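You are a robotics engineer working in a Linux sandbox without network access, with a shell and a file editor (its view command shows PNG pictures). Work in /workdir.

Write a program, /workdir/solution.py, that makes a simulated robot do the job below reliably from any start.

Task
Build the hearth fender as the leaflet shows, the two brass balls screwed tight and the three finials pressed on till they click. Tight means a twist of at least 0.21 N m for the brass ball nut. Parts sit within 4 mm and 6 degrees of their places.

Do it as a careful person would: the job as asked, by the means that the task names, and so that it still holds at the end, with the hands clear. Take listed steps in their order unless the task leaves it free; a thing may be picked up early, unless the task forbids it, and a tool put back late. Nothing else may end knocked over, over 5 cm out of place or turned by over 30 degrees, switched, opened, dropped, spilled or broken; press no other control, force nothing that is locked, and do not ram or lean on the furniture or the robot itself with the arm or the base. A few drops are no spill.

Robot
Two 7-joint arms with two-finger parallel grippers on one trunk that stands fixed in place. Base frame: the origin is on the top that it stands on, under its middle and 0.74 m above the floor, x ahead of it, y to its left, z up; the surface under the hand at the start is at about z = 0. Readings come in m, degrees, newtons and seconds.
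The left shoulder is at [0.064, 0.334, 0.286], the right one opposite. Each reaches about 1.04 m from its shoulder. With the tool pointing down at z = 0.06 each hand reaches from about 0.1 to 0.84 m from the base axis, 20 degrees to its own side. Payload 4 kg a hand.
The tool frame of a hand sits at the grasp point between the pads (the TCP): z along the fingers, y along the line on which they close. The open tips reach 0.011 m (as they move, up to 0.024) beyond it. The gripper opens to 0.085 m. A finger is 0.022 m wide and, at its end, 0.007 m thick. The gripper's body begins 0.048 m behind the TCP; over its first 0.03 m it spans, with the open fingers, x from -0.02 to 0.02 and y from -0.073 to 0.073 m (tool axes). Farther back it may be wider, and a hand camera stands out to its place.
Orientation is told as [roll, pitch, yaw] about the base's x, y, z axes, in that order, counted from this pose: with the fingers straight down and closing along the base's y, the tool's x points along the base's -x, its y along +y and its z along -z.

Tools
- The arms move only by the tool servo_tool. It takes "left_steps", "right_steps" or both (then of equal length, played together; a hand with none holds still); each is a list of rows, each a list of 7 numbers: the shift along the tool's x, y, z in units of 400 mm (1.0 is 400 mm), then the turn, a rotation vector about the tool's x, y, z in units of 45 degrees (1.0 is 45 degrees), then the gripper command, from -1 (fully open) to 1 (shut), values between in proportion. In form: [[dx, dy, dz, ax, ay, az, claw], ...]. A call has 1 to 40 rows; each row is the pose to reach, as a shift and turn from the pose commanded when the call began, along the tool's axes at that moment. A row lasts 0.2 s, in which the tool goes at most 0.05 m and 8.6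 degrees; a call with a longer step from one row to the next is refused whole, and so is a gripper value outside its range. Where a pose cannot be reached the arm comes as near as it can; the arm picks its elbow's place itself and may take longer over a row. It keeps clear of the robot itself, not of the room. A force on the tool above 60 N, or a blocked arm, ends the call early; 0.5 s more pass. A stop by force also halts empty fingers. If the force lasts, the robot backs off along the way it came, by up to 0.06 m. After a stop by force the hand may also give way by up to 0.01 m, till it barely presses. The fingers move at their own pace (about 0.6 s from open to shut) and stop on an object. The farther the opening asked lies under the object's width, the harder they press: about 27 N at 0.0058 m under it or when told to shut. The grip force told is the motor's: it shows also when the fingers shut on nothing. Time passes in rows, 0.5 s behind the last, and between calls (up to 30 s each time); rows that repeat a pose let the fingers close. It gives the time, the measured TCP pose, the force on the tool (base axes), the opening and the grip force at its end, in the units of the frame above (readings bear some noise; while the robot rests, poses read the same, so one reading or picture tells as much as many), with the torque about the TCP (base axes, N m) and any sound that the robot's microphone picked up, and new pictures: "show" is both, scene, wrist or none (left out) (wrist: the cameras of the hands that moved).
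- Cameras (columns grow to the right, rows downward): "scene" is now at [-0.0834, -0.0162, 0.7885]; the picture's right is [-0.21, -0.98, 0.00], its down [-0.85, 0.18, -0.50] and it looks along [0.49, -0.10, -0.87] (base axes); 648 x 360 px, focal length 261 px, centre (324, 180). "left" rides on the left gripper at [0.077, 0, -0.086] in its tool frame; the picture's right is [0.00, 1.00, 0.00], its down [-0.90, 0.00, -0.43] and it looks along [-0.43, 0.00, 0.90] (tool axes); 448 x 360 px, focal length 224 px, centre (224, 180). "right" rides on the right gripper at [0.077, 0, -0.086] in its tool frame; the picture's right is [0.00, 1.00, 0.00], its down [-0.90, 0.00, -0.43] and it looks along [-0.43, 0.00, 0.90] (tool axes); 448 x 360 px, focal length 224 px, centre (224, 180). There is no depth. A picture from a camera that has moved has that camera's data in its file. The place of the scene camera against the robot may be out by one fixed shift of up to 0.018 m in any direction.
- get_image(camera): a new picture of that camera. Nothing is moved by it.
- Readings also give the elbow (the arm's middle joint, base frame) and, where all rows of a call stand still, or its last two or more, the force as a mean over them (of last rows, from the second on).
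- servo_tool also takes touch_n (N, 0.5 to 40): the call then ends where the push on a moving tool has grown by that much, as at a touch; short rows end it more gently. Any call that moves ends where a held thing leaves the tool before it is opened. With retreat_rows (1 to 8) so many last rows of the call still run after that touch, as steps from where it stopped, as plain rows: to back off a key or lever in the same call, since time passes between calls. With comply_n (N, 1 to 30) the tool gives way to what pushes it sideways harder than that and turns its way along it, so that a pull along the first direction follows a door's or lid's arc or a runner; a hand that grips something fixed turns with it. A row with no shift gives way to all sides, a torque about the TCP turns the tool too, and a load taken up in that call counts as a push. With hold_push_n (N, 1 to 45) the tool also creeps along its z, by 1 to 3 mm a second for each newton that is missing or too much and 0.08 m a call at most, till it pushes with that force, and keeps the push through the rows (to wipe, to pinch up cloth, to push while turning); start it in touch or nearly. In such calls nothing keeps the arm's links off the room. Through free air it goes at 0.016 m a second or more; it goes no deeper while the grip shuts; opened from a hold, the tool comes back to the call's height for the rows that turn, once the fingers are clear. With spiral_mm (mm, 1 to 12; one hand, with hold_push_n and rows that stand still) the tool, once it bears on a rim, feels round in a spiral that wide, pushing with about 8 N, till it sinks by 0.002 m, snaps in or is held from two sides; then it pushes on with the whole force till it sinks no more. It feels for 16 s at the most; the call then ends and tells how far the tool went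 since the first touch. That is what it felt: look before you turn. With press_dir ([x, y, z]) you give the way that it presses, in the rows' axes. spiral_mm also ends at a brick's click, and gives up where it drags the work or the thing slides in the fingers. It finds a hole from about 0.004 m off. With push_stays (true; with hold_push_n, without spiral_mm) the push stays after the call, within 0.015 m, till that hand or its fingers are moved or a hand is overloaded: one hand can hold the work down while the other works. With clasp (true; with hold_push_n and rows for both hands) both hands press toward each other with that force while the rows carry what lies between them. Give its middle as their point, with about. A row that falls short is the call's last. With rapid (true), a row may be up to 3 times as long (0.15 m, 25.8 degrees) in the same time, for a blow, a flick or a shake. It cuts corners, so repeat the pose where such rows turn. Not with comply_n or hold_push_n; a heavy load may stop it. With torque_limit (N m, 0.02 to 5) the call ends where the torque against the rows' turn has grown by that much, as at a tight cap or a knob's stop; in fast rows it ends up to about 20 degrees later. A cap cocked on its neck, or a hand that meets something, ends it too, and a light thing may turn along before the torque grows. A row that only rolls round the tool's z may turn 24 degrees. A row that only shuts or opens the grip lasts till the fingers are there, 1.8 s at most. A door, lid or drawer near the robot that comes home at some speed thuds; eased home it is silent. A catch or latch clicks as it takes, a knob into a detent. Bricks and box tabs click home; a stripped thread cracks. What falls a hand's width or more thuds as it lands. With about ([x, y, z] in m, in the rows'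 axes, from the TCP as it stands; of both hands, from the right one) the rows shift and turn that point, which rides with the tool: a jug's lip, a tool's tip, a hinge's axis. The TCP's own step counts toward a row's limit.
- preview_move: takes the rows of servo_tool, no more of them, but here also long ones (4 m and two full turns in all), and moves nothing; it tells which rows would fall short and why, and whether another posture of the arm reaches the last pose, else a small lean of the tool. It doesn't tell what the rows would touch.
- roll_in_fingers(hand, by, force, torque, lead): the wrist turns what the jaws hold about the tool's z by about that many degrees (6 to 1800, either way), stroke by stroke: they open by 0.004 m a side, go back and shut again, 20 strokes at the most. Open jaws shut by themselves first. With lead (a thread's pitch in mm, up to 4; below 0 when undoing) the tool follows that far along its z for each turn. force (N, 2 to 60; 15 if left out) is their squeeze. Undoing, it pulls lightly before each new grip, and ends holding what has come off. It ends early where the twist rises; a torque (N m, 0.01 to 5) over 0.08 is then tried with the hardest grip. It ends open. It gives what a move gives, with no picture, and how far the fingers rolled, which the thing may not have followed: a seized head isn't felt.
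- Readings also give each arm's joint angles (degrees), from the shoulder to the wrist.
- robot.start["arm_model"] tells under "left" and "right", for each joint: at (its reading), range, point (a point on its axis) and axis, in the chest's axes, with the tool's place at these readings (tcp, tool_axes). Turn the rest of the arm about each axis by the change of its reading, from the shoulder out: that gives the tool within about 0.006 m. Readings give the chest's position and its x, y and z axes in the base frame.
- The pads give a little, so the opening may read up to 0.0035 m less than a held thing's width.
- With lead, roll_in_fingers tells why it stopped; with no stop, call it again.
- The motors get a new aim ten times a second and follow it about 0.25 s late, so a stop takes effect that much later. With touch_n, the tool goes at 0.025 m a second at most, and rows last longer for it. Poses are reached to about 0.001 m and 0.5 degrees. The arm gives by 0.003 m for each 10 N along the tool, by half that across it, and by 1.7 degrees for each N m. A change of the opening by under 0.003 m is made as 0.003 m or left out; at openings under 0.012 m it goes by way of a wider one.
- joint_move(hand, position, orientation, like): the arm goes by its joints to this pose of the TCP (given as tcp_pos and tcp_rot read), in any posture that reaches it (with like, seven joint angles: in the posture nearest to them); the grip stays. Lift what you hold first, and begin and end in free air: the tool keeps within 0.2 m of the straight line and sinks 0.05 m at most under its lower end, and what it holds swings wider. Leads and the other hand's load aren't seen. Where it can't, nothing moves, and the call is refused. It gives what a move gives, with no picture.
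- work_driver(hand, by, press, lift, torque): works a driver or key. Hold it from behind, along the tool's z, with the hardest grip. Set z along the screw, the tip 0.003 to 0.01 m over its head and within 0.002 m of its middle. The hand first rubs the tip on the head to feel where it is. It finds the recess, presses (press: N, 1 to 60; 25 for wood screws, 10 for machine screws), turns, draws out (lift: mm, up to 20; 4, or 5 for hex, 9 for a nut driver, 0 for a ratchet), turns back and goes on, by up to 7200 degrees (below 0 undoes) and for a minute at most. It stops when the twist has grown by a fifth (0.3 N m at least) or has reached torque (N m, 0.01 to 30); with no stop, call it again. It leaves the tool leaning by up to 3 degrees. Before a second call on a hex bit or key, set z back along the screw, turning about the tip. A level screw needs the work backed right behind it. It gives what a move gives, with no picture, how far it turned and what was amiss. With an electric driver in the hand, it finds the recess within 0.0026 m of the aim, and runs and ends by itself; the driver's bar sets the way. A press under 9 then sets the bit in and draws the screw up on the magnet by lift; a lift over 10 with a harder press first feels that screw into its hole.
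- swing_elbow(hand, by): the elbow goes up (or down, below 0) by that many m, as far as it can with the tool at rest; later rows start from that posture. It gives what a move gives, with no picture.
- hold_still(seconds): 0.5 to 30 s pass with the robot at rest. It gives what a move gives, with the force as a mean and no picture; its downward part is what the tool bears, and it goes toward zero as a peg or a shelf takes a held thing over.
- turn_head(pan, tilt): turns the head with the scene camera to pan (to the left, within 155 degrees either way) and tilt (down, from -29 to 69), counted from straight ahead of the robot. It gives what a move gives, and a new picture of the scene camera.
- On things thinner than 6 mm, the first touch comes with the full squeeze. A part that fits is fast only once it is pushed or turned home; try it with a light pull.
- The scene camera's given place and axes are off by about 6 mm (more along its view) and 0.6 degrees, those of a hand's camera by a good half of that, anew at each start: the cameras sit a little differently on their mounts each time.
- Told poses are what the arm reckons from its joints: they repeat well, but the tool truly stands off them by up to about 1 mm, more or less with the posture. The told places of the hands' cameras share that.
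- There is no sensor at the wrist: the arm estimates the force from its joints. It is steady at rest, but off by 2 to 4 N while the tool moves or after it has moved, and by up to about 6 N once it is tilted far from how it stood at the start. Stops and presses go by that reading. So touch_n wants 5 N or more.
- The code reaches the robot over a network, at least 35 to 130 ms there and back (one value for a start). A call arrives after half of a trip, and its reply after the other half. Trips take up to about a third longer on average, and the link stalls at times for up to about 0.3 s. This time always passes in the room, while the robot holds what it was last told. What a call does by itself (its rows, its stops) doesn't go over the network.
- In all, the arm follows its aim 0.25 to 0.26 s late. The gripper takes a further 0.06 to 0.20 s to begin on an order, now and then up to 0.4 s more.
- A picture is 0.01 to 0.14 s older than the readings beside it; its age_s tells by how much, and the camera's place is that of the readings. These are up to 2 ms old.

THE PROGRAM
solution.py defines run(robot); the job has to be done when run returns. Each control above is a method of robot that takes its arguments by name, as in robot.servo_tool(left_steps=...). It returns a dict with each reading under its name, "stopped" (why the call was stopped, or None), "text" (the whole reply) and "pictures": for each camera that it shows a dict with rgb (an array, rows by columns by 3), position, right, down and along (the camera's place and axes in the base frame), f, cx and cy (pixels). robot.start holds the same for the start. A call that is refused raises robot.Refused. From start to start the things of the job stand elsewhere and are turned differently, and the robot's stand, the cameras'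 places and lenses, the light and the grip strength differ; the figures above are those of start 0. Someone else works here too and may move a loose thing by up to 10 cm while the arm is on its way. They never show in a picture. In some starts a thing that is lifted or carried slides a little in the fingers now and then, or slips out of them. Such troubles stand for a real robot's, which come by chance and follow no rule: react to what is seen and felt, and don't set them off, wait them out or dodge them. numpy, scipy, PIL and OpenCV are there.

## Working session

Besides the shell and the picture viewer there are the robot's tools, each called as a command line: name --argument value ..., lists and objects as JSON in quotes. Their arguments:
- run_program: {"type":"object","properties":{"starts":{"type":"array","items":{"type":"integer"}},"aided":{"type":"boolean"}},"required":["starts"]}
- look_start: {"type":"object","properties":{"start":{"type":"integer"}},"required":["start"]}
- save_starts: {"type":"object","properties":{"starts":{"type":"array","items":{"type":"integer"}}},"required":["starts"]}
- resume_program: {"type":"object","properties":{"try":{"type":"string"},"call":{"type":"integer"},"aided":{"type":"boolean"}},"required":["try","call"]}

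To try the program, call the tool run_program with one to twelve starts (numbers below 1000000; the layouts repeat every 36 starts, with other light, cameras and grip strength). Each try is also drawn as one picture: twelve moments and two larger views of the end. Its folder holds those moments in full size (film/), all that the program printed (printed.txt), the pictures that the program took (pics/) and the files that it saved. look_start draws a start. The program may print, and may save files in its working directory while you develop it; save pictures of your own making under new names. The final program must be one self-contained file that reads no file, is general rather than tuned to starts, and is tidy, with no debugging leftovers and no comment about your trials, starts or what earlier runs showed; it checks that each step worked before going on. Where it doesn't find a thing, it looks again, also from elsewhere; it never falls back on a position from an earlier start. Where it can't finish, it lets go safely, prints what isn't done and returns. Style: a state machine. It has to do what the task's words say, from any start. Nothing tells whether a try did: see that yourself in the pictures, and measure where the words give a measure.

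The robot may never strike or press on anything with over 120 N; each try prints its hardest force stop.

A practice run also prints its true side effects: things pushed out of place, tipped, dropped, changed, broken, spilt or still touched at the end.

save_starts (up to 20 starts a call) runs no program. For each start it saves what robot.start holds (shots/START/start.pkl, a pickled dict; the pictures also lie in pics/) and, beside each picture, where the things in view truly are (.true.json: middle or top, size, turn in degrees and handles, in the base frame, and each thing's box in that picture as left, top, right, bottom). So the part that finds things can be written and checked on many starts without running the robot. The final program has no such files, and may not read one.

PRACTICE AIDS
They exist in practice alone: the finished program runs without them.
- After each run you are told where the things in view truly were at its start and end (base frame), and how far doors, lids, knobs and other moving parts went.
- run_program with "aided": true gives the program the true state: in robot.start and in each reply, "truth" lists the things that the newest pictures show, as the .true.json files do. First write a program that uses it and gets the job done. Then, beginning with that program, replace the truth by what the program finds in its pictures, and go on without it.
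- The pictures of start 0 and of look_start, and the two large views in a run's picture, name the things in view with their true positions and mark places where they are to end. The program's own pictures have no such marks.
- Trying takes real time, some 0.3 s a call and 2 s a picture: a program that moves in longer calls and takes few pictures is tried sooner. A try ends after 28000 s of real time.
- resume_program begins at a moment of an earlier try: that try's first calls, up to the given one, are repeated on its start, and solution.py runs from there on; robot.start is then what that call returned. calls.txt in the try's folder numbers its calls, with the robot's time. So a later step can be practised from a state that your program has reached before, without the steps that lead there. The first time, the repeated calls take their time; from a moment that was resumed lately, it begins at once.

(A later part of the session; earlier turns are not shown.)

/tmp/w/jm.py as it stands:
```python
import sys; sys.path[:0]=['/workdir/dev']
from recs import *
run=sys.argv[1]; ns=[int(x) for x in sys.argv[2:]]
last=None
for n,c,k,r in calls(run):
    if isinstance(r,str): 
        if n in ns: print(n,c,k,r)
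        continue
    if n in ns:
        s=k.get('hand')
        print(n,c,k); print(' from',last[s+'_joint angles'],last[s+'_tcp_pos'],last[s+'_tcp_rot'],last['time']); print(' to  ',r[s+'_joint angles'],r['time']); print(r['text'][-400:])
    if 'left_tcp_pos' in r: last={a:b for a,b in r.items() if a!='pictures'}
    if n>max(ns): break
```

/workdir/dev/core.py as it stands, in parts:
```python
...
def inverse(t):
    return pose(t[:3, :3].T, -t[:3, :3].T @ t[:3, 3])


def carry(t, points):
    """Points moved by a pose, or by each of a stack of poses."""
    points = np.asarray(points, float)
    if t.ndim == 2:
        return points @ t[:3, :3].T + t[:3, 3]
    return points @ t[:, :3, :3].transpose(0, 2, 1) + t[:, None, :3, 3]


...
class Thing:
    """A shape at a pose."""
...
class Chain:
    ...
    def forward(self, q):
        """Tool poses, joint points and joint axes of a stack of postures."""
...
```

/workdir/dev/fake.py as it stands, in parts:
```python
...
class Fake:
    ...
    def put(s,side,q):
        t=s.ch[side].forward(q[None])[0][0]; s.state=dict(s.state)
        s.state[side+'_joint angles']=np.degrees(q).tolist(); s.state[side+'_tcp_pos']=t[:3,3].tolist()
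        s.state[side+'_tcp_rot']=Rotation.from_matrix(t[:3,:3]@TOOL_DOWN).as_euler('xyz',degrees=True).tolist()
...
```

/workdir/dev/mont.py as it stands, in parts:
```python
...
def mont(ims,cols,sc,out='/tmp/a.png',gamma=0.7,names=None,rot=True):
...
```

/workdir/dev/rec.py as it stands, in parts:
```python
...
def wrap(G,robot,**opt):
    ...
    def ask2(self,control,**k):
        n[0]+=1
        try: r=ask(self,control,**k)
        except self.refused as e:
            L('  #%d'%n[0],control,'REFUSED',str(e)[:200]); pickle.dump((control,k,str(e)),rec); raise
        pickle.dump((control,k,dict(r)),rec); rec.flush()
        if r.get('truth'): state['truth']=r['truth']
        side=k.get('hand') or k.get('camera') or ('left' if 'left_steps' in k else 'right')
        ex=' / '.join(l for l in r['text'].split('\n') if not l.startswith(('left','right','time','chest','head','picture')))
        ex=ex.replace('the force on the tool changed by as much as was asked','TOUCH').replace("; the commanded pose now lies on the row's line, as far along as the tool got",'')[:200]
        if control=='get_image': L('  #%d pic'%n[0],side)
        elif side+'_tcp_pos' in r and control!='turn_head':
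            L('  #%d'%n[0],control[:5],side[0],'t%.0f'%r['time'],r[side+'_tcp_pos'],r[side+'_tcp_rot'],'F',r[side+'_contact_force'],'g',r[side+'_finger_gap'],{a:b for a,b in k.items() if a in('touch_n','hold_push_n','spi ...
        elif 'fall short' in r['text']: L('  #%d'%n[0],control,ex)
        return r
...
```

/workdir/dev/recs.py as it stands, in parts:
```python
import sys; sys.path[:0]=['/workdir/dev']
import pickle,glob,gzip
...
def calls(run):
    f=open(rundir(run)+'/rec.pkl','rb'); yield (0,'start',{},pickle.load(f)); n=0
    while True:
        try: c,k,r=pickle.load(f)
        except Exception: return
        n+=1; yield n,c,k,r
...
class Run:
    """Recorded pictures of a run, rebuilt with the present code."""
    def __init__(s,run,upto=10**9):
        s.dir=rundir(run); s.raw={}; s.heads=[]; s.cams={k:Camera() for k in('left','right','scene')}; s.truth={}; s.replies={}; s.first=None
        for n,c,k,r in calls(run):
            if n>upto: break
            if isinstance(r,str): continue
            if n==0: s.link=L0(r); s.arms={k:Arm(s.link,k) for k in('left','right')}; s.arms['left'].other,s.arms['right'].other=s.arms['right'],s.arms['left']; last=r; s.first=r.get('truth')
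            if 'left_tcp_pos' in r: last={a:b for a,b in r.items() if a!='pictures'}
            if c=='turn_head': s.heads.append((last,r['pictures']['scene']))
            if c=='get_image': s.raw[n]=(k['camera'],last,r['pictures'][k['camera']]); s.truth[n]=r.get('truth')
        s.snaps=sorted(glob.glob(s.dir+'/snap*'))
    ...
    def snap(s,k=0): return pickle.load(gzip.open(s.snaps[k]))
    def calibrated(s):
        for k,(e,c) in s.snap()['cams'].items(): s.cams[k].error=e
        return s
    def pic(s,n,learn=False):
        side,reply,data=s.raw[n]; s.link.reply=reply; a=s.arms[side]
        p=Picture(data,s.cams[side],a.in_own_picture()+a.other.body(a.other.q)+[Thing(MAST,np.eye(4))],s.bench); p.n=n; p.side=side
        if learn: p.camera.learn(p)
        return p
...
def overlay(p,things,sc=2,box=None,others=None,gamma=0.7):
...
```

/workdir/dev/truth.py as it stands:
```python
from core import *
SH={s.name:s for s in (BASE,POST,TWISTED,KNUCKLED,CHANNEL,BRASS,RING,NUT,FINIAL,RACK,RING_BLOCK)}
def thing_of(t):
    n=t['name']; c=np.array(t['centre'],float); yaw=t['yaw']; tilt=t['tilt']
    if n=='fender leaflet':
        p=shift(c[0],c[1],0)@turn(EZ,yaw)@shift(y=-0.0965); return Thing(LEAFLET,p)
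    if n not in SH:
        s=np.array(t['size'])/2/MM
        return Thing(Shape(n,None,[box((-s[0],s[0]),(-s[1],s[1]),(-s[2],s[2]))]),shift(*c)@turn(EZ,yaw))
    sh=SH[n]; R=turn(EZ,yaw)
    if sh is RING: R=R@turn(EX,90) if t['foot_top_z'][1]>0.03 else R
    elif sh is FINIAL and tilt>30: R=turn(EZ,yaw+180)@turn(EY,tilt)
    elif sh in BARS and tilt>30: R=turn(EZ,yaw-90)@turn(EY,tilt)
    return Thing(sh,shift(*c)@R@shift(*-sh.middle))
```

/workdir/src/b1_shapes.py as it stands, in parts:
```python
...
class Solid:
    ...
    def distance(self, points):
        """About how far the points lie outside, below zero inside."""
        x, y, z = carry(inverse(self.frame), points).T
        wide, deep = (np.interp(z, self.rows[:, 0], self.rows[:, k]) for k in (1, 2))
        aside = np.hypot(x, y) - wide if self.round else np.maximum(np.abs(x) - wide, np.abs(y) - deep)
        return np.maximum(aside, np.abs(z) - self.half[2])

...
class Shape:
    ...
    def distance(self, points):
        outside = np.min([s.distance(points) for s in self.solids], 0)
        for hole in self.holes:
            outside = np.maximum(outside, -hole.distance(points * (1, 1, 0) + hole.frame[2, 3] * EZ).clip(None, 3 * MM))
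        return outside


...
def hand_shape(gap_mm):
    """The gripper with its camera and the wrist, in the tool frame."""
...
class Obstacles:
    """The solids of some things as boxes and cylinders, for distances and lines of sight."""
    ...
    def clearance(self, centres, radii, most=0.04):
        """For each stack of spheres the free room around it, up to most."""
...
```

```bash
cd /workdir && sed -n 1040,1125p runs/016_start42/log.txt | cut -c1-200
```

```text
  #741 pic left
  pre brass ball nut [0.455, 0.051, 0.014] z[0.27, 0.6, 0.76] 0.74 support 0.68 like [0.92, 0.0] moved [-0.1, 0.5, -0.1] [0.7, -0.0, 0.0]  
== grip cpu 106 real 2856
  #742 servo l t1498 [0.4721, 0.0875, 0.0611] [-0.5, -41.2, -114.0] F [-0.5, 0.4, -0.9] g 0.0549  
  #743 servo l t1501 [0.4591, 0.0609, 0.0267] [-0.9, -40.8, -113.2] F [-0.4, 0.3, -1.4] g 0.0549 {'touch_n': 10} 
  #744 servo l t1502 [0.4596, 0.0611, 0.0267] [-0.9, -40.8, -113.2] F [0.0, 0.2, -0.8] g 0.0308  
== lift cpu 106 real 2863
  #745 servo l t1505 [0.4598, 0.0608, 0.0819] [-1.0, -40.8, -113.2] F [-0.7, -0.2, -3.2] g 0.0308 {'touch_n': 18} 
== bring cpu 106 real 2869
  #746 joint l t1508 [0.3791, 0.1033, 0.337] [13.7, -18.5, -169.7] F [0.0, -1.1, -3.2] g 0.0308  
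  #747 joint l t1510 [0.3317, 0.1857, 0.2769] [0.0, -0.2, 146.5] F [-0.8, -0.2, -1.0] g 0.0308  
  #748 servo l t1511 [0.3318, 0.1856, 0.2768] [0.0, -0.2, 146.6] F [-0.8, -0.2, -1.0] g 0.0308  
  put lean 0 cost 0.1
== align cpu 106 real 2881
  #751 servo l t1513 [0.3669, 0.222, 0.2768] [0.3, 0.2, 146.5] F [-0.2, -0.4, -0.4] g 0.0308  
  #752 pic left
  load mid [0.6, -0.1, 0.5] rot [0.1, 0.1, -0.0] 
  #753 servo l t1514 [0.331, 0.1857, 0.2779] [-0.2, -0.1, 146.6] F [0.8, -0.3, -1.1] g 0.0308  
  #754 pic left
  fender True 0.39 [-2.7, -1.2, 0.0] [0.0, 0.0, -0.2] 
== insert cpu 106 real 2889
  #755 servo l t1515 [0.3329, 0.1834, 0.2777] [-0.2, -0.1, 146.1] F [-0.2, 0.1, -0.9] g 0.0308  
  #756 servo l t1518 [0.3324, 0.1835, 0.2501] [0.2, 0.1, 146.7] F [0.1, -0.1, -0.3] g 0.0308 {'touch_n': 8} 
  #757 servo l t1518 [0.3326, 0.1838, 0.2488] [0.2, 0.1, 146.2] F [0.1, -0.3, -0.2] g 0.0308 {'touch_n': 8} 
  #758 servo l t1520 [0.333, 0.1833, 0.2483] [0.2, 0.1, 146.2] F [0.6, 0.4, 0.4] g 0.0308 {'touch_n': 8} stopped in row 3 (left hand): TOUCH
  #759 servo l t1527 [0.3374, 0.1789, 0.2368] [0.2, 0.5, 146.2] F [0.4, -0.4, 1.8] g 0.0308 {'hold_push_n': 10, 'spiral_mm': 4} the left tool went since the first touch: [0.004, -0.0041, -0.0112] / st
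  height 4.3
== screw cpu 106 real 2925
  #760 roll_ l t1592 [0.332, 0.184, 0.2373] [-0.7, -0.3, -3.4] F [0.4, 0.5, 0.3] g 0.0476  fingers rolled: 870.0 / strokes: 6
  #761 roll_ l t1652 [0.3318, 0.1839, 0.2359] [-1.2, -0.4, -3.9] F [0.0, -0.8, 0.8] g 0.0456  fingers rolled: 720.0 / strokes: 5
  #762 roll_ l t1713 [0.3314, 0.1837, 0.2368] [-1.4, 0.0, -4.1] F [-0.1, -1.3, -0.5] g 0.0459  fingers rolled: 720.0 / strokes: 5
  #763 roll_ l t1774 [0.3309, 0.1841, 0.2381] [-1.0, 0.5, -4.0] F [1.2, 0.4, 0.1] g 0.0468  fingers rolled: 720.0 / strokes: 5
  #764 roll_ l t1834 [0.3305, 0.1848, 0.2385] [-0.8, 0.6, -4.0] F [1.1, -0.4, 0.3] g 0.0465  fingers rolled: 720.0 / strokes: 5
  #765 roll_ l t1895 [0.3308, 0.1837, 0.2391] [-0.3, 0.8, -4.5] F [1.2, -0.2, -0.9] g 0.0451  fingers rolled: 720.0 / strokes: 5
  #766 roll_ l t1956 [0.3311, 0.1831, 0.238] [0.2, 0.8, -4.5] F [0.5, -0.3, -0.4] g 0.0448  fingers rolled: 720.0 / strokes: 5
  #767 roll_ l t2028 [0.3325, 0.1834, 0.2385] [0.3, 0.4, -5.1] F [-0.6, -0.4, -0.6] g 0.0451  fingers rolled: 900.0 / strokes: 6
  height 6.0
== unscrew cpu 107 real 3976
  #768 roll_ l t2040 [0.3328, 0.1834, 0.244] [-0.3, 0.6, -55.1] F [0.0, 0.1, -1.8] g 0.0283  fingers rolled: -310.0 / strokes: 2 / stopped: it has come off its thread and is still held
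  #769 servo l t2041 [0.3328, 0.1834, 0.2439] [-0.4, 0.6, -55.1] F [0.0, 0.1, -1.8] g 0.0283  
== withdraw cpu 107 real 4025
  #770 servo l t2043 [0.3327, 0.1834, 0.2774] [-0.3, 0.5, -55.1] F [0.6, -1.1, -1.3] g 0.0283 {'touch_n': 15} 
!! SETBACK the brass ball nut does not go in
PRINT Setback: the brass ball nut does not go in
== recover cpu 107 real 4029
== put_aside cpu 107 real 4029
== bring cpu 107 real 4029
  #771 joint l t2046 [0.4553, 0.2615, 0.2665] [-0.4, -0.3, -57.6] F [-0.9, -1.3, -2.4] g 0.0283  
  #772 joint l t2048 [0.5255, 0.3992, 0.0893] [0.0, 0.1, -60.1] F [0.4, 0.0, -2.0] g 0.0283  
  #773 servo l t2049 [0.5255, 0.3992, 0.0898] [0.0, 0.0, -60.0] F [0.7, 0.0, -2.6] g 0.0283  
  put lean 0 cost 0.3
== set_down cpu 108 real 4039
  #775 pic left
  load mid [0.2, -0.2, 0.1] rot [0.0, 0.0, 0.0] 
  #776 servo l t2050 [0.5255, 0.3992, 0.0897] [0.0, 0.0, -60.0] F [0.7, 0.0, -2.6] g 0.0283  
  #777 servo l t2054 [0.5266, 0.3991, 0.0434] [0.4, -0.2, -60.0] F [0.0, -0.4, -0.2] g 0.0283 {'touch_n': 7} stopped in row 14 (left hand): TOUCH
== release cpu 108 real 4047
  #778 servo l t2055 [0.5266, 0.3991, 0.0433] [0.4, -0.2, -60.0] F [-0.1, -0.2, -0.4] g 0.0473  
  #779 servo l t2059 [0.5258, 0.3988, 0.1217] [0.5, -0.2, -60.0] F [-0.1, -0.2, -0.8] g 0.0473 {'touch_n': 15} 
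== verify cpu 108 real 4053
  #780 pic left
  #781 servo l t2061 [0.5256, 0.3988, 0.1215] [0.4, -0.2, -60.0] F [-0.1, -0.2, -0.7] g 0.0851  
  #782 joint l t2067 [0.5499, 0.4005, 0.1767] [-0.2, -18.3, -179.8] F [0.0, -0.3, -0.3] g 0.0851  
  #783 pic left
== look_again cpu 108 real 4064
  #784 joint l t2070 [0.3971, 0.1829, 0.2493] [-0.1, -18.1, 179.8] F [0.0, 0.2, -0.9] g 0.0851  
  #785 pic left
  #786 joint l t2075 [0.3002, 0.1275, 0.2485] [0.2, -18.4, 60.0] F [-0.7, -0.4, 0.2] g 0.0851  
  #787 pic left
  #788 joint l t2079 [0.3594, 0.329, 0.6042] [0.1, 17.9, 180.0] F [-0.4, -0.7, -1.3] g 0.0851  
  #789 joint l t2083 [0.3329, 0.2476, 0.2486] [-0.1, -18.4, -90.0] F [-0.4, -0.8, -1.3] g 0.0851  
  #790 pic left
    fender base [0.335, 0.123, 0.023] z[0.0, 0.0, 1.0] 0.11
    leaflet [0.645, 0.07, 0.132] z[0.0, 0.0, 1.0] 0.85
    leaflet [0.425, 0.896, 0.132] z[-0.0, 0.0, 1.0] 0.28
    bar block [0.396, 0.376, 0.02] z[-0.0, -0.0, 1.0] 0.82
    ring block [0.271, -0.238, 0.008] z[0.0, 0.0, 1.0] 0.97
    bud finial [0.208, -0.033, 0.012] z[-0.97, -0.25, 0.02] 0.97
    bud finial [0.366, -0.45, 0.012] z[-0.97, 0.22, 0.02] 0.99
    bud finial [0.204, -0.16, 0.012] z[0.41, -0.91, 0.02] 0.99
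    brass ball nut [0.527, 0.399, 0.017] z[-0.0, -0.0, 1.0] 0.99
    clutter 45979 cams ['[-0.9, 2.5, -1.0] [0.0, -0.0, -0.4]', '[4.4, -0.2, -3.2] [-0.3, 0.2, 0.1]']
== choose cpu 110 real 4088
  move brass ball nut [0.527, 0.399, 0.017] z[-0.0, -0.0, 1.0] 0.99 left to slot 12 cost 0.4 grip [0.0, 0.0, 0.033] lean 0 open 0.055
== approach cpu 111 real 4088
  #791 servo l t2086 [0.333, 0.2477, 0.2488] [0.0, -18.4, -90.1] F [-0.4, -0.8, -1.3] g 0.0552  
```

```bash
cd /workdir && cat > /tmp/w/pv.py <<'E'
import sys; sys.path[:0]=['/workdir/dev']
from recs import *
run=sys.argv[1]; k=int(sys.argv[2]); cols=int(sys.argv[3]); ns=[int(x) for x in sys.argv[4:]]
R=Run(run,upto=max(ns)).calibrated()
snaps=[int(s[-8:-4]) for s in R.snaps]; i=max(j for j,s in enumerate(snaps) if s<=k); s=R.snap(i)
things=[Thing(SH[a],p) for a,p,_ in s['things']]
ims=[]
for n in ns:
    im=overlay(R.pic(n),things,sc=1.5); cv2.putText(im,str(n),(5,20),0,0.7,(255,255,0),2); ims.append(im)
mont(ims,cols)
E
cat dev/mont.py; python3 /tmp/w/pv.py 016_start42 741 3 754 780 783 785 787 790
```

```text
import sys,pickle,cv2,numpy as np
def load(f):
    if f.endswith('.pkl'): return pickle.load(open(f,'rb'))['rgb']
    return cv2.imread(f)[:,:,::-1]
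def mont(ims,cols,sc,out='/tmp/a.png',gamma=0.7,names=None,rot=True):
    T=[]
    for i,im in enumerate(ims):
        if rot: im=im[::-1,::-1]
        im=(255*(im/255.)**gamma).astype(np.uint8)
        im=cv2.resize(im,None,fx=sc,fy=sc,interpolation=cv2.INTER_CUBIC)
        if names: cv2.putText(im,names[i],(5,18),0,0.6,(255,255,0),2)
        T.append(im)
    h=max(t.shape[0] for t in T); w=max(t.shape[1] for t in T)
    W=np.zeros((h*((len(T)+cols-1)//cols),w*cols,3),np.uint8)
    for i,t in enumerate(T): W[i//cols*h:i//cols*h+t.shape[0],i%cols*w:i%cols*w+t.shape[1]]=t
    cv2.imwrite(out,W[:,:,::-1])
if __name__=='__main__':
    fs=sys.argv[3:]
    mont([load(f) for f in fs],int(sys.argv[1]),float(sys.argv[2]),names=[f.split('/')[-1][:-4] for f in fs])Traceback (most recent call last):
  File "/tmp/w/pv.py", line 10, in <module>
    mont(ims,cols)
    ~~~~^^^^^^^^^^
TypeError: mont() missing 1 required positional argument: 'sc'
```

View /tmp/a.png

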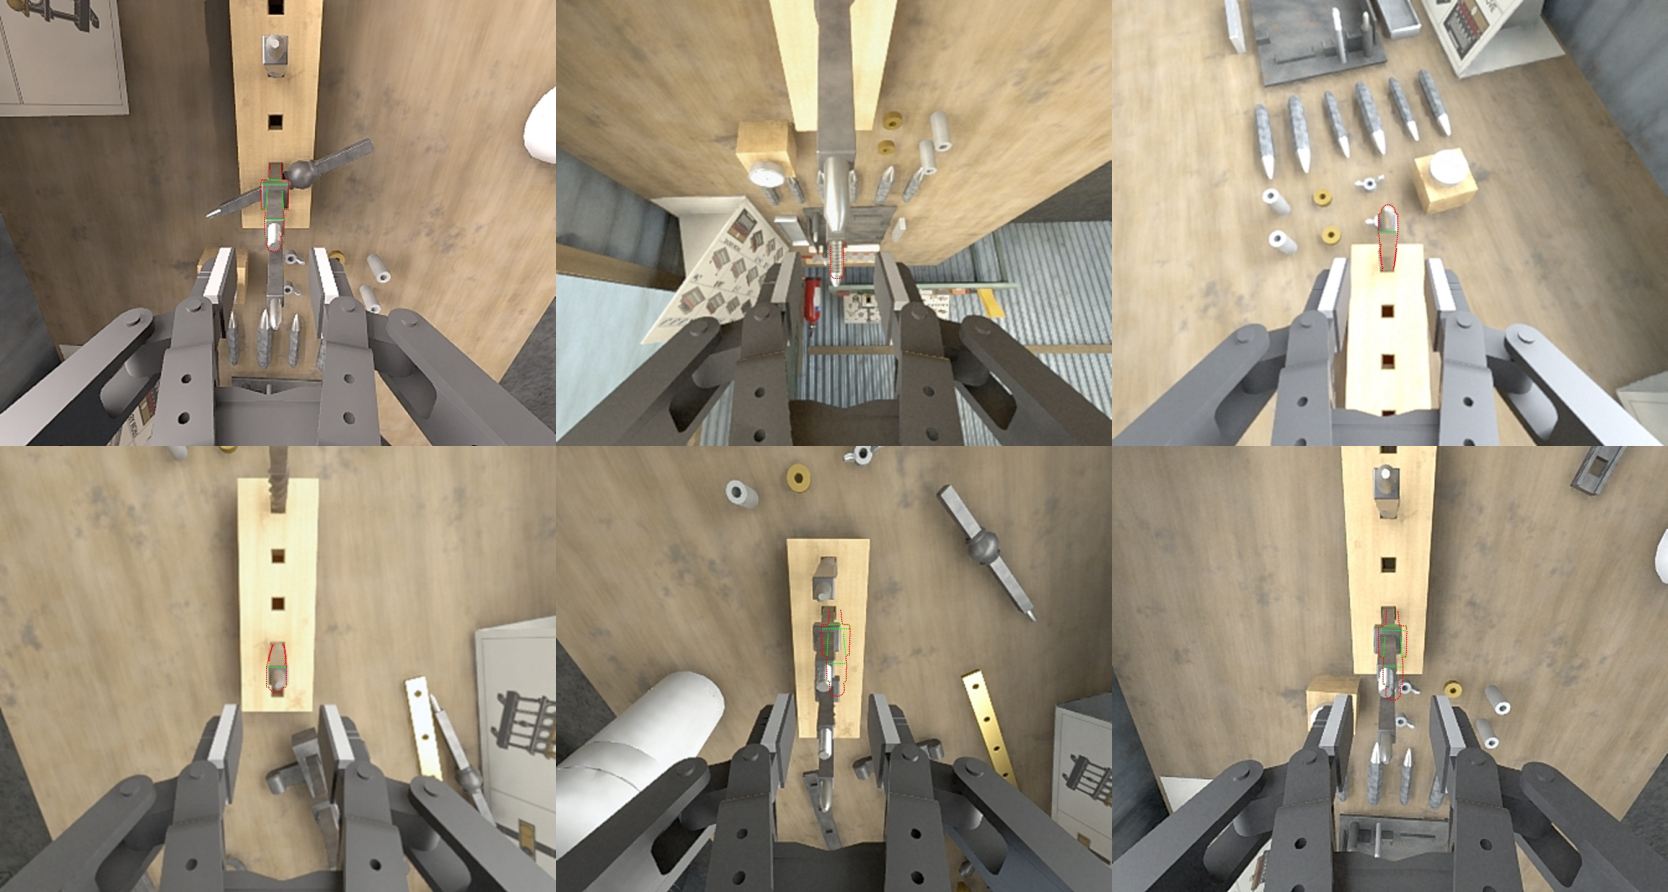

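```bash
cd /workdir && sed -i 's/^mont(ims,cols)/mont(ims,cols,1,gamma=1,rot=False)/; s/sc=1.5/sc=1.25/' /tmp/w/pv.py && python3 /tmp/w/pv.py 016_start42 741 3 754 780 783 785 787 790 && sed -n 1125,1180p runs/016_start42/log.txt | cut -c1-170
```

```text
  #791 servo l t2086 [0.333, 0.2477, 0.2488] [0.0, -18.4, -90.1] F [-0.4, -0.8, -1.3] g 0.0552  
  #792 joint l t2089 [0.4386, 0.3227, 0.2585] [6.0, -6.3, -134.1] F [-0.3, -0.3, -1.1] g 0.0552  
  #793 joint l t2092 [0.5275, 0.3988, 0.103] [-0.1, -0.1, -179.8] F [-1.2, 0.2, -1.1] g 0.0552  
  #794 servo l t2093 [0.5276, 0.3988, 0.1039] [-0.1, -0.2, 179.7] F [-1.1, -0.3, -1.1] g 0.0552  
  #796 pic left
  pre brass ball nut [0.527, 0.399, 0.017] z[-0.0, -0.0, 1.0] 0.99 support 0.73 like [0.92, 0.0] moved [-0.1, -0.0, -0.0] [-0.0, 0.0, 0.0]  
== grip cpu 111 real 4099
  #797 servo l t2094 [0.5262, 0.3995, 0.0779] [0.3, 0.4, -179.8] F [1.0, -0.4, -2.3] g 0.0552  
  #798 servo l t2097 [0.5273, 0.3987, 0.0336] [-0.1, -0.1, 179.9] F [-0.2, -1.1, -0.5] g 0.0552 {'touch_n': 10} 
  #799 servo l t2098 [0.5274, 0.3988, 0.0337] [-0.1, -0.1, 179.9] F [-0.2, -0.5, -0.3] g 0.0308  
== lift cpu 111 real 4104
  #800 servo l t2100 [0.5278, 0.3987, 0.0605] [-0.1, -0.1, 179.9] F [0.5, -0.8, -1.0] g 0.0 {'touch_n': 18} stopped in row 6 (left hand): the held thing left the tool; th
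!! SETBACK the brass ball nut has slipped out
PRINT Setback: the brass ball nut has slipped out
== recover cpu 111 real 4107
  #801 servo l t2101 [0.5276, 0.3987, 0.0609] [-0.1, -0.1, 179.9] F [0.7, -1.4, -0.9] g 0.0101  
  #802 servo l t2104 [0.5273, 0.3985, 0.1204] [-0.1, -0.1, 179.9] F [-0.5, -1.5, -0.5] g 0.0101 {'touch_n': 15} 
== look_again cpu 111 real 4112
  #803 servo l t2106 [0.5274, 0.3985, 0.1202] [-0.1, -0.1, 179.9] F [-0.4, -1.5, -0.5] g 0.0851  
  #804 joint l t2108 [0.5106, 0.3987, 0.2569] [0.2, 1.4, 179.9] F [0.2, -0.4, -1.6] g 0.0851  
  #805 pic left
  #806 joint l t2112 [0.4667, 0.2929, 0.2244] [0.3, -33.6, 60.0] F [-0.9, 0.0, 0.1] g 0.0851  
  #807 pic left
  #808 joint l t2116 [0.4101, 0.3908, 0.1794] [-2.0, -11.2, -177.0] F [0.9, -0.2, 0.5] g 0.0851  
  #809 joint l t2120 [0.4666, 0.504, 0.2237] [-0.1, -33.4, -59.8] F [0.2, -0.1, -0.9] g 0.0851  
  #810 pic left
    fender base [0.334, 0.122, 0.023] z[0.0, 0.0, 1.0] 0.92
    leaflet [0.645, 0.07, 0.132] z[0.0, 0.0, 1.0] 0.85
    leaflet [0.425, 0.896, 0.132] z[-0.0, 0.0, 1.0] 0.28
    bar block [0.395, 0.376, 0.02] z[0.0, 0.0, 1.0] 0.96
    ring block [0.271, -0.238, 0.008] z[0.0, 0.0, 1.0] 0.97
    bud finial [0.208, -0.033, 0.012] z[-0.97, -0.25, 0.02] 0.97
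    bud finial [0.366, -0.45, 0.012] z[-0.97, 0.22, 0.02] 0.99
    bud finial [0.204, -0.16, 0.012] z[0.41, -0.91, 0.02] 0.99
    brass ball nut [0.524, 0.398, 0.017] z[-0.0, -0.0, 1.0] 0.74
    clutter 45962 cams ['[-0.9, 2.5, -1.0] [0.0, -0.0, -0.4]', '[4.4, -0.2, -3.2] [-0.3, 0.2, 0.1]']
== choose cpu 113 real 4133
  move brass ball nut [0.524, 0.398, 0.017] z[-0.0, -0.0, 1.0] 0.74 left to slot 12 cost 0.4 grip [0.0, 0.0, 0.033] lean 0 open 0.055
== approach cpu 114 real 4133
  #811 servo l t2123 [0.4667, 0.5038, 0.2237] [-0.1, -33.4, -59.9] F [0.1, -0.2, -1.0] g 0.0552  
  #812 joint l t2126 [0.5239, 0.3973, 0.103] [-0.2, -0.1, -150.4] F [0.1, -0.9, -1.3] g 0.0552  
  #813 servo l t2127 [0.5237, 0.3981, 0.1033] [-0.1, -0.1, -150.9] F [0.2, -0.9, -1.1] g 0.0552  
  #815 pic left
  pre brass ball nut [0.524, 0.398, 0.017] z[-0.0, -0.0, 1.0] 0.74 support 0.75 like [0.93, 0.0] moved [-0.2, 0.5, 0.0] [0.0, 0.0, -0.0]  
== grip cpu 114 real 4143
  #816 servo l t2128 [0.5235, 0.3971, 0.0782] [0.5, 0.1, -150.3] F [0.0, -0.9, 0.2] g 0.0552  
  #817 servo l t2131 [0.525, 0.3976, 0.0344] [0.0, 0.3, -150.9] F [-0.5, 0.3, 0.0] g 0.0552 {'touch_n': 10} 
  #818 servo l t2132 [0.5241, 0.3976, 0.0334] [-0.2, -0.1, -150.9] F [-0.3, 0.1, -0.4] g 0.0552  
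  #819 servo l t2133 [0.5241, 0.3976, 0.0334] [-0.1, -0.1, -150.4] F [0.0, -0.4, -0.5] g 0.0305  
== lift cpu 114 real 4151
  #820 servo l t2136 [0.525, 0.398, 0.0884] [-0.2, -0.1, -150.4] F [0.4, 0.3, -3.5] g 0.0305 {'touch_n': 18} 
== bring cpu 114 real 4156
  #821 joint l t2138 [0.4472, 0.2979, 0.2707] [-0.2, 0.1, 173.0] F [0.3, -0.4, -2.4] g 0.0305  
  #822 joint l t2140 [0.3301, 0.2426, 0.2762] [0.0, 0.0, 136.4] F [0.0, -1.3, -1.5] g 0.0305  
  #823 servo l t2141 [0.3311, 0.2418, 0.2766] [0.0, 0.0, 136.5] F [-0.1, -1.3, -0.9] g 0.0305  
  put lean 0 cost 0.1
```

View /tmp/a.png

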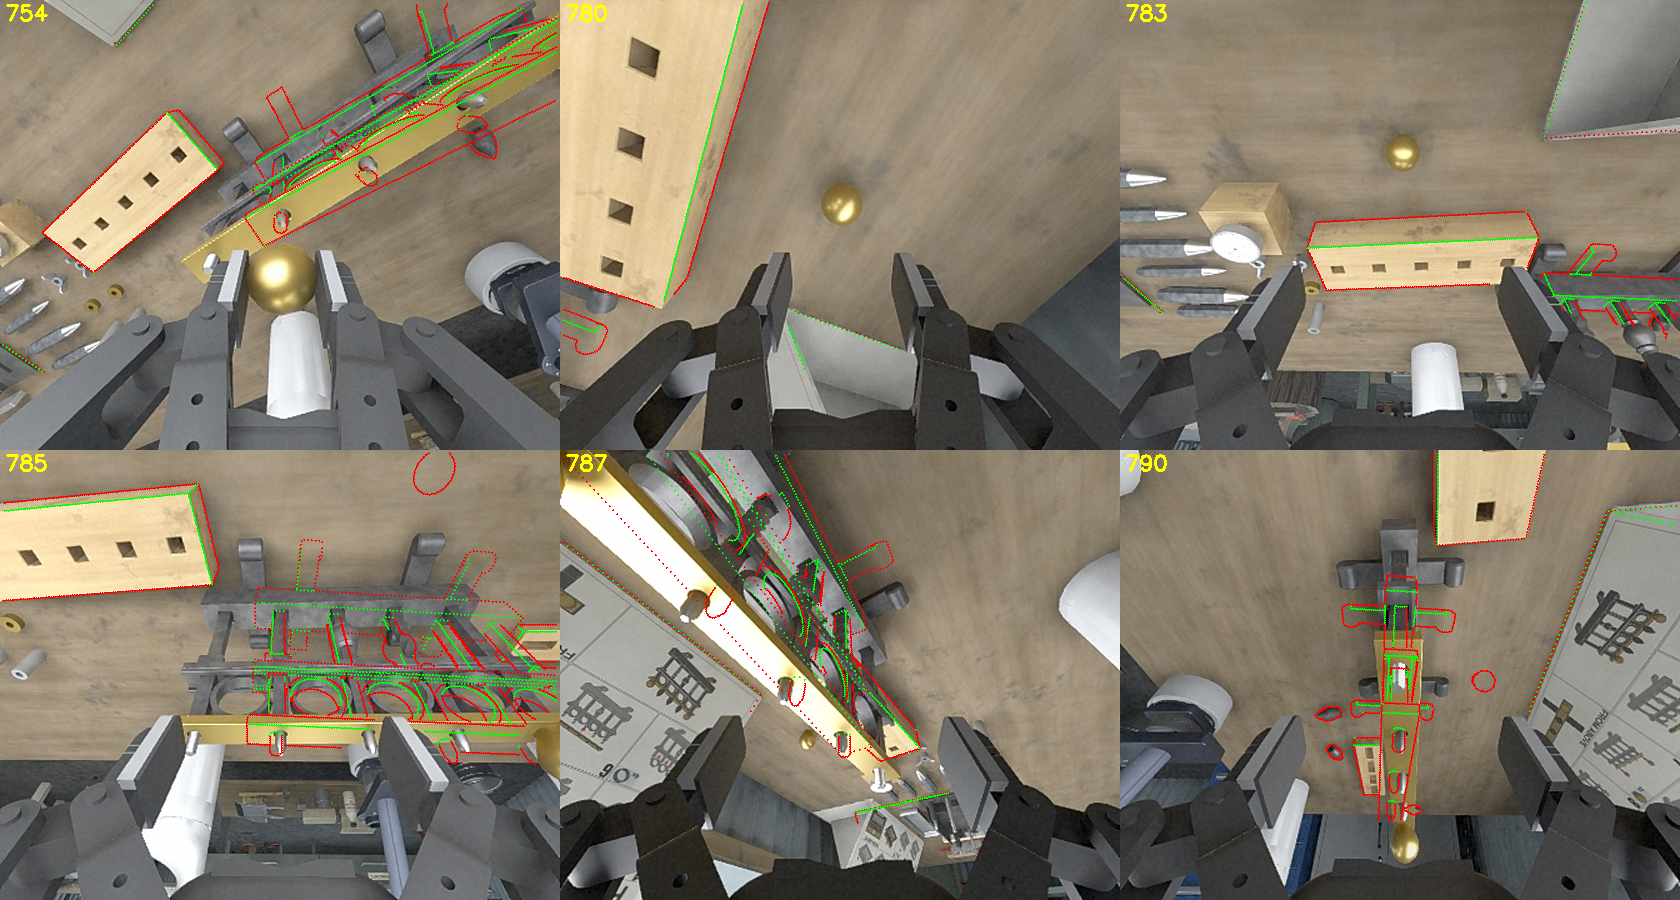

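```bash
cd /workdir && grep -n "fender base \[\|^  fender \|PRINT\|== survey" runs/016_start42/log.txt | cut -c1-120 | sed -n 1,400p | awk 'NR<4 || /fender base/ || /survey/ || /Step 7/ || /Step 6/ || /Setback/' | head -60; sed -n 1000,1040p runs/016_start42/log.txt | cut -c1-170
```

```text
5:== survey cpu 2 real 45
69:    fender base [0.328, 0.064, 0.023] z[0.0, 0.0, 1.0] 0.87
117:  fender True 0.69 [-0.5, 0.1, 0.0] [0.0, 0.0, 0.0] 
148:PRINT Setback: the collared post is not where it was
164:    fender base [0.328, 0.064, 0.023] z[0.0, 0.0, 1.0] 0.93
746:PRINT Setback: the brass rail does not go in
775:    fender base [0.328, 0.064, 0.023] z[0.0, 0.0, 1.0] 0.82
920:PRINT Step 6: a brass rail is in place
963:PRINT Step 7: a brass ball nut is in place
974:PRINT Setback: the brass ball nut is not where it was
987:    fender base [0.325, 0.066, 0.023] z[0.0, 0.0, 1.0] 0.82
1083:PRINT Setback: the brass ball nut does not go in
1112:    fender base [0.335, 0.123, 0.023] z[0.0, 0.0, 1.0] 0.11
1138:PRINT Setback: the brass ball nut has slipped out
1151:    fender base [0.334, 0.122, 0.023] z[0.0, 0.0, 1.0] 0.92
1207:PRINT Step 7: a brass ball nut is in place
1333:PRINT Setback: the hand does not come clear
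1348:    fender base [0.33, 0.125, 0.023] z[0.0, 0.0, 1.0] 0.80
  #711 servo l t1442 [0.4093, 0.2165, 0.8633] [-23.0, 78.8, 146.1] F [-2.8, 0.0, -0.2] g 0.0552  
  #712 joint r t1445 [0.4015, -0.0766, 0.4818] [40.2, 15.1, -87.3] F [-0.3, -0.3, 1.2] g 0.0851  
  #713 joint r t1447 [0.4094, -0.2167, 0.8631] [19.9, 78.7, -149.3] F [1.3, -0.6, 0.5] g 0.0851  
  #714 joint l t1452 [0.5729, -0.0275, 0.4995] [28.1, 10.4, -141.3] F [-0.9, 0.1, -0.1] g 0.0549  
  #715 joint l t1456 [0.3431, -0.1926, 0.0909] [-0.1, 25.0, -101.9] F [-1.0, -0.9, 0.5] g 0.0552  
  #716 servo l t1457 [0.3433, -0.1941, 0.0908] [-0.1, 25.0, -101.4] F [-0.9, -0.8, 0.3] g 0.0552  
  #718 pic left
  pre brass ball nut [0.352, -0.158, 0.015] z[-0.11, -0.93, 0.34] 0.74 support 0.66 like [0.84, 0.0] moved [0.4, 0.2, 1.2] [-4.7, -0.1, -0.0]  
== grip cpu 104 real 2786
  #719 servo l t1458 [0.3499, -0.1848, 0.0694] [-1.7, 25.1, -98.4] F [-0.9, 0.2, 1.7] g 0.0549  
  #720 servo l t1461 [0.3512, -0.1654, 0.028] [-1.7, 25.1, -98.0] F [0.1, -1.2, 1.5] g 0.0552 {'touch_n': 10} 
  #721 servo l t1462 [0.3512, -0.1655, 0.0281] [-1.6, 25.1, -97.9] F [-0.1, -1.0, 1.7] g 0.0283  
== lift cpu 104 real 2793
  #722 servo l t1466 [0.3521, -0.1656, 0.0828] [-1.6, 25.0, -97.9] F [-1.1, -0.3, -1.5] g 0.0283 {'touch_n': 18} 
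== bring cpu 104 real 2799
  #723 joint l t1472 [0.4525, 0.0599, 0.154] [0.1, -45.0, -105.1] F [-0.9, 0.1, -2.4] g 0.0283  
  #724 joint l t1474 [0.4524, 0.0596, 0.0842] [0.1, -45.0, -105.1] F [0.3, -1.1, -2.1] g 0.0283  
  #725 servo l t1475 [0.4524, 0.0595, 0.0844] [0.1, -45.0, -105.1] F [0.2, -1.2, -2.2] g 0.0283  
  put lean 45 cost 0.8
== set_down cpu 104 real 2822
  #727 pic left
  load mid [0.2, 0.8, 0.1] rot [-0.0, 0.0, 0.0] 
  #728 servo l t1476 [0.4524, 0.0595, 0.0844] [0.1, -45.0, -105.1] F [0.3, -1.2, -2.2] g 0.0283  
  #729 servo l t1480 [0.4513, 0.0603, 0.0287] [0.1, -45.0, -105.1] F [0.0, -0.5, -1.6] g 0.0283 {'touch_n': 7} 
== release cpu 105 real 2831
  #730 servo l t1481 [0.4513, 0.0603, 0.0287] [-0.6, -45.2, -104.6] F [-0.2, -1.1, -1.2] g 0.0468  
  #731 servo l t1484 [0.464, 0.1085, 0.087] [-0.5, -45.2, -104.6] F [-0.5, 0.4, -2.2] g 0.0473 {'touch_n': 15} 
== verify cpu 105 real 2838
  #732 pic left
  #733 servo l t1486 [0.4639, 0.1083, 0.0868] [-0.6, -45.2, -104.6] F [-0.4, 0.4, -2.2] g 0.0851  
  #734 joint l t1490 [0.4709, 0.038, 0.1765] [-0.1, -18.5, 150.1] F [-0.6, -0.1, -1.3] g 0.0851  
  #735 pic left
== look_again cpu 105 real 2846
== choose cpu 105 real 2846
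  move brass ball nut [0.456, 0.051, 0.014] z[0.26, 0.6, 0.76] 0.74 left to slot 12 cost 1.9 grip [-0.0, -0.0, 0.034] lean 41 open 0.055
== approach cpu 105 real 2847
  #736 servo l t1492 [0.4712, 0.0382, 0.1767] [-0.1, -18.3, 150.2] F [-0.2, -0.5, -0.3] g 0.0552  
  #737 joint l t1494 [0.4564, 0.0633, 0.1855] [9.5, -28.3, -169.6] F [0.6, 0.8, 0.3] g 0.0552  
  #738 joint l t1496 [0.4777, 0.1029, 0.0795] [0.0, -40.9, -113.2] F [-1.5, -0.6, -1.4] g 0.0552  
  #739 servo l t1497 [0.4781, 0.1018, 0.0783] [0.0, -40.9, -113.8] F [-0.7, -0.2, -1.1] g 0.0549  
  #741 pic left
```

```bash
cd /workdir && python3 /tmp/w/pv.py 016_start42 720 3 718 727 732 735 741 752; python3 /tmp/w/jm.py 016_start42 714 715 723 724 | grep -A2 "joint_move"
```

```text
714 joint_move {'hand': 'left', 'position': [0.5727744109903427, -0.02724518846227479, 0.5001069851730104], 'orientation': [27.821839508646793, 10.406260896835057, -141.12060946172613], 'like': [36.52333034365845, 24.4634317776979, 2.0269419565518425, 46.88771973044677, 0.4899460082659757, 79.12771869607961, -71.15938332648773]}
 from [0.7, -20.0, -11.9, 60.1, 0.8, 59.9, -0.2] [0.4093, 0.2165, 0.8633] [-23.0, 78.8, 146.1] 1447.4
 to   [36.2, 24.2, 1.6, 47.5, 0.5, 78.4, -71.0] 1451.8
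--
715 joint_move {'hand': 'left', 'position': [0.3431154034594528, -0.1931555885439663, 0.09097981317935888], 'orientation': [2.170410514630704e-11, 24.99995819195404, -101.70207798377348], 'like': [72.3466606873169, 68.9268635553958, 15.953883913103686, 33.67543946089355, 0.17989201653195142, 98.35543739215922, -142.11876665297547]}
 from [36.2, 24.2, 1.6, 47.5, 0.5, 78.4, -71.0] [0.5729, -0.0275, 0.4995] [28.1, 10.4, -141.3] 1451.8
 to   [71.9, 68.8, 14.1, 33.8, 1.7, 98.3, -142.5] 1456.1
--
723 joint_move {'hand': 'left', 'position': [0.45257816477488755, 0.05969156904248174, 0.15425683753423758], 'orientation': [1.0177774980683254e-13, -45.000000000000014, -105.00000000000003], 'like': [8.495241435772034, 37.6253070029657, 1.7586613694020208, 103.90669550034804, -54.56647498213211, 61.12800035591087, -44.54017827665373]}
 from [70.3, 66.7, 15.9, 40.4, -1.2, 95.2, -143.4] [0.3521, -0.1656, 0.0828] [-1.6, 25.0, -97.9] 1465.7
 to   [8.0, 37.6, 1.1, 103.9, -54.3, 60.8, -44.7] 1472.5
--
724 joint_move {'hand': 'left', 'position': [0.45257816477488755, 0.05969156904248185, 0.08425683753423774], 'orientation': [1.0177774980683254e-13, -45.000000000000014, -105.00000000000003], 'like': [7.334171492691597, 45.874344299742035, 0.03155999031086263, 105.49658315687702, -58.97815610401222, 54.88461894564283, -35.46968193202591]}
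 from [8.0, 37.6, 1.1, 103.9, -54.3, 60.8, -44.7] [0.4525, 0.0599, 0.154] [0.1, -45.0, -105.1] 1472.5
 to   [6.7, 45.9, -0.8, 105.5, -58.6, 54.4, -35.7] 1473.7
```

View /tmp/a.png

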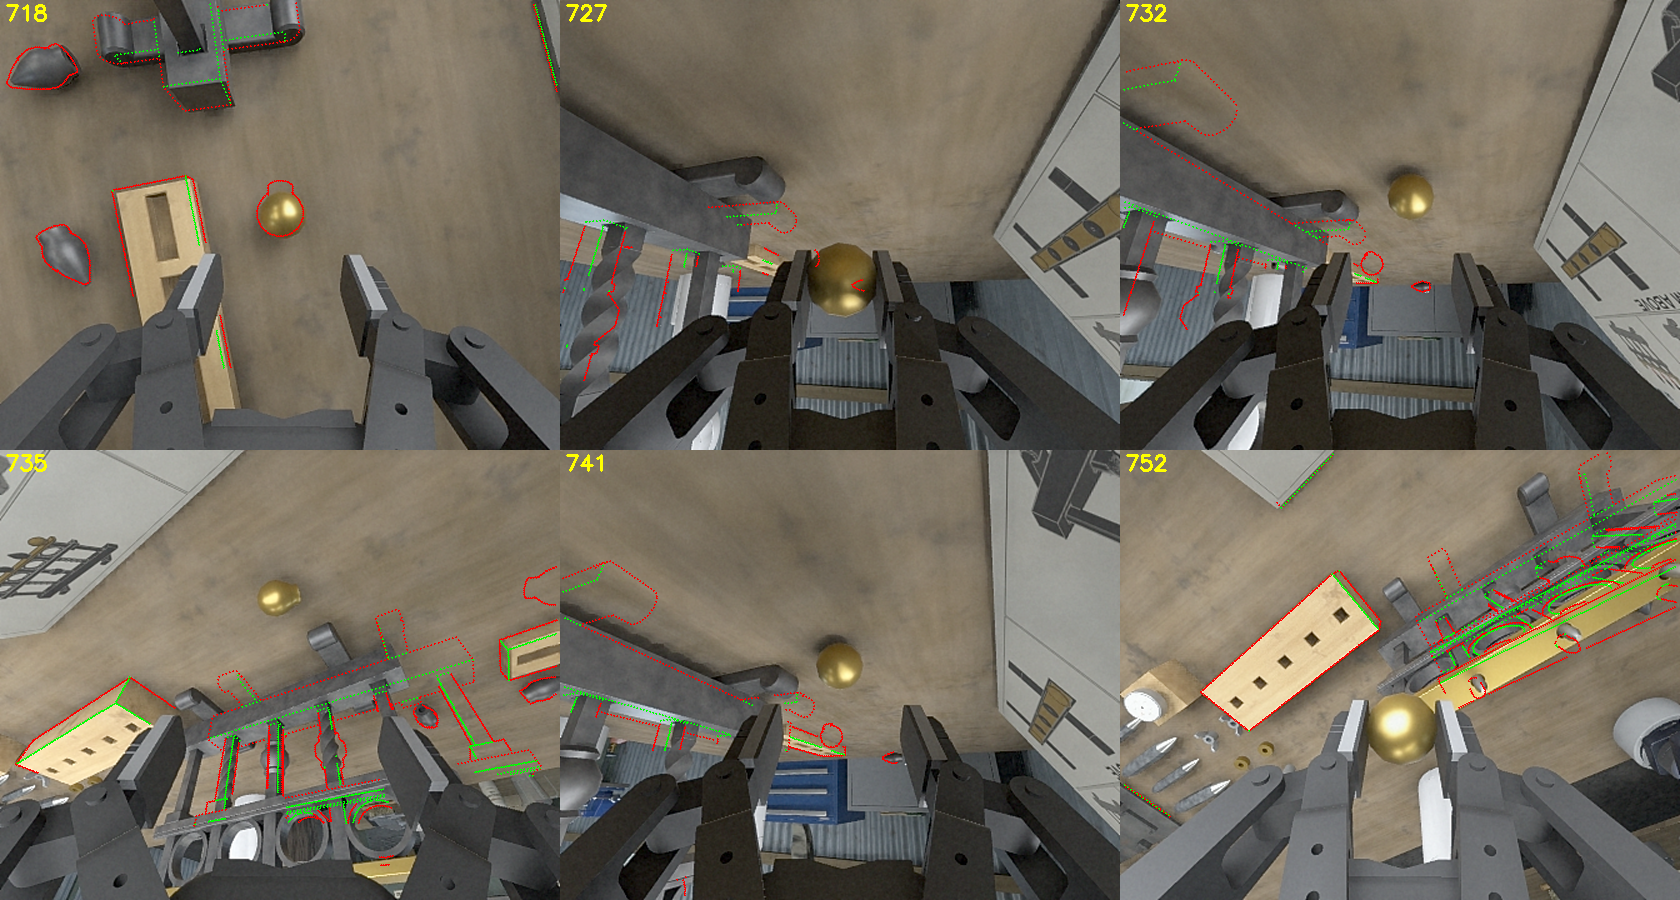

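```bash
cd /workdir && sed -n 169,218p src/b1_shapes.py; cat > /tmp/w/cl.py <<'E'
import sys; sys.path[:0]=['/workdir/dev']
from recs import *
run=sys.argv[1]; n0=int(sys.argv[2])
R=Run(run,upto=12)
snaps=[int(s[-8:-4]) for s in R.snaps]; i=max(j for j,s in enumerate(snaps) if s<=n0); s=R.snap(i)
things=[Thing(SH[a],p) for a,p,_ in s['things']]
for n,c,k,r in calls(run):
    if isinstance(r,str): continue
    if n==n0: break
    if 'left_tcp_pos' in r: last=r
side=k['hand']; arm=R.arms[side]; q0=np.radians(last[side+'_joint angles']); q1=np.radians(r[side+'_joint angles'])
gap=round(last[side+'_finger_gap']*1000); sp=hand_shape(gap).spheres
for t in np.linspace(0,1,21):
    q=q0+t*(q1-q0); T,pts,_=arm.chain.forward(q[None]); c=carry(T,sp[:,:3])
    d=[(Obstacles([x]).clearance(c,sp[:,3],0.2)[0],x.shape.name) for x in things]; m=min(d)
    x=things[d.index(m)]; e=x.shape.distance(carry(inverse(x.pose),c[0]))-sp[:,3]
    print('%.2f'%t,np.round(T[0,:3,3],3),'z',np.round(T[0,:3,2],2),'clear %.0f'%(m[0]*1000),m[1],'at tool',np.round(sp[e.argmin(),:3]*1000))
E
python3 /tmp/w/cl.py 016_start42 723
```

```text
class Obstacles:
    """The solids of some things as boxes and cylinders, for distances and lines of sight."""

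    def __init__(self, things):
        placed = [(t.pose @ s.frame, s) for t in things for s in t.shape.solids]
        frames = np.array([f for f, _ in placed]).reshape(-1, 4, 4)
        self.rotation, self.centre = frames[:, :3, :3], frames[:, :3, 3]
        self.half = np.array([s.half for _, s in placed]).reshape(-1, 3)
        self.round = np.array([s.round for _, s in placed], bool)

    def distance(self, points, which):
        """Signed distance of each stack of points from the solid with the same index in which."""
        local = np.abs((points - self.centre[which, None]) @ self.rotation[which])
        round_ = self.round[which]
        local[round_, :, 0] = np.hypot(local[round_, :, 0], local[round_, :, 1])
        excess = local - self.half[which, None]
        excess[round_, :, 1] = -1
        return np.sqrt((np.maximum(excess, 0) ** 2).sum(-1)) + np.minimum(excess.max(-1), 0)

    def clearance(self, centres, radii, most=0.04):
        """For each stack of spheres the free room around it, up to most."""
        free = np.full(len(centres), most)
        if not len(self.half):
            return free
        low, high = centres.min(1), centres.max(1)
        span = np.einsum("kij,kj->ki", np.abs(self.rotation), self.half) + most + radii.max()
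        near = ((self.centre + span > low[:, None]) & (self.centre - span < high[:, None])).all(-1)
        stack, which = np.nonzero(near)
        for k in range(0, len(stack), 400):
            part = slice(k, k + 400)
            np.minimum.at(free, stack[part], (self.distance(centres[stack[part]], which[part]) - radii).min(1))
        return free

    def hides(self, eye, points, grow=0.0):
        """For each solid, which points lie behind it, seen from the eye."""
        hidden = np.zeros((len(self.half), len(points)), bool)
        if not hidden.size:
            return hidden
        view, to_solids = unit(unit(points - eye).mean(0)), self.centre - eye
        size = np.linalg.norm(self.half + grow, axis=1) / np.linalg.norm(to_solids, axis=1)
        near = (size > 1) | (angle(to_solids, view) - np.degrees(np.arcsin(size.clip(0, 1)))
                             < angle(points - eye, view).max())
        half = (self.half * np.where(self.round[:, None], (0.87, 0.87, 1), 1) + grow)[near, None]
        origin = -to_solids[near, None] @ self.rotation[near]
        rays = (points - eye) @ self.rotation[near] + 1e-12
        first, second = (-half - origin) / rays, (half - origin) / rays
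        enter, leave = np.minimum(first, second).max(-1), np.maximum(first, second).min(-1)
        short = 1 - (grow + 1.5 * MM) / np.linalg.norm(points - eye, axis=1)
        hidden[near] = (enter < leave) & (enter > 0) & (enter < short)
        return hidden
0.00 [ 0.352 -0.166  0.083] z [ 0.03  0.42 -0.91] clear 24 brass ball nut at tool [-11.  14.  24.]
0.05 [ 0.361 -0.151  0.08 ] z [-0.04  0.4  -0.92] clear 26 brass ball nut at tool [-11. -14.  24.]
0.10 [ 0.368 -0.137  0.078] z [-0.11  0.36 -0.93] clear 30 brass ball nut at tool [-11. -14.  24.]
0.15 [ 0.374 -0.123  0.077] z [-0.18  0.32 -0.93] clear 35 brass ball nut at tool [-11.  14.  24.]
0.20 [ 0.379 -0.111  0.077] z [-0.24  0.27 -0.93] clear 29 channel rail at tool [  7. -38. -22.]
0.25 [ 0.384 -0.099  0.078] z [-0.3   0.21 -0.93] clear 23 channel rail at tool [  6. -59. -66.]
0.30 [ 0.388 -0.087  0.08 ] z [-0.35  0.15 -0.93] clear 24 channel rail at tool [ -6. -59. -66.]
0.35 [ 0.392 -0.077  0.083] z [-0.39  0.09 -0.92] clear 28 channel rail at tool [-14. -45. -15.]
0.40 [ 0.396 -0.067  0.086] z [-0.42  0.02 -0.91] clear 32 collared post at tool [-14. -45. -15.]
0.45 [ 0.4   -0.057  0.091] z [-0.44 -0.05 -0.9 ] clear 35 channel rail at tool [-14. -45. -15.]
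0.50 [ 0.404 -0.047  0.095] z [-0.46 -0.12 -0.88] clear 38 channel rail at tool [-14. -45. -15.]
0.55 [ 0.409 -0.038  0.101] z [-0.46 -0.19 -0.87] clear 42 channel rail at tool [-14. -45. -15.]
0.60 [ 0.413 -0.029  0.106] z [-0.46 -0.26 -0.85] clear 46 channel rail at tool [-14. -45. -15.]
0.65 [ 0.418 -0.019  0.113] z [-0.45 -0.33 -0.83] clear 50 channel rail at tool [-14. -45. -15.]
0.70 [ 0.423 -0.01   0.119] z [-0.43 -0.4  -0.81] clear 53 channel rail at tool [-14. -45. -15.]
0.75 [0.428 0.    0.125] z [-0.4  -0.46 -0.79] clear 57 brass rail at tool [-14. -68. -69.]
0.80 [0.434 0.011 0.131] z [-0.37 -0.51 -0.77] clear 59 brass rail at tool [-14. -68. -69.]
0.85 [0.439 0.022 0.138] z [-0.33 -0.57 -0.76] clear 60 brass rail at tool [-14. -68. -69.]
0.90 [0.444 0.034 0.144] z [-0.29 -0.61 -0.74] clear 60 brass rail at tool [-14. -68. -69.]
0.95 [0.449 0.047 0.149] z [-0.24 -0.65 -0.72] clear 60 brass rail at tool [-14. -68. -69.]
1.00 [0.453 0.06  0.155] z [-0.18 -0.68 -0.71] clear 59 brass rail at tool [-14. -68. -69.]
```

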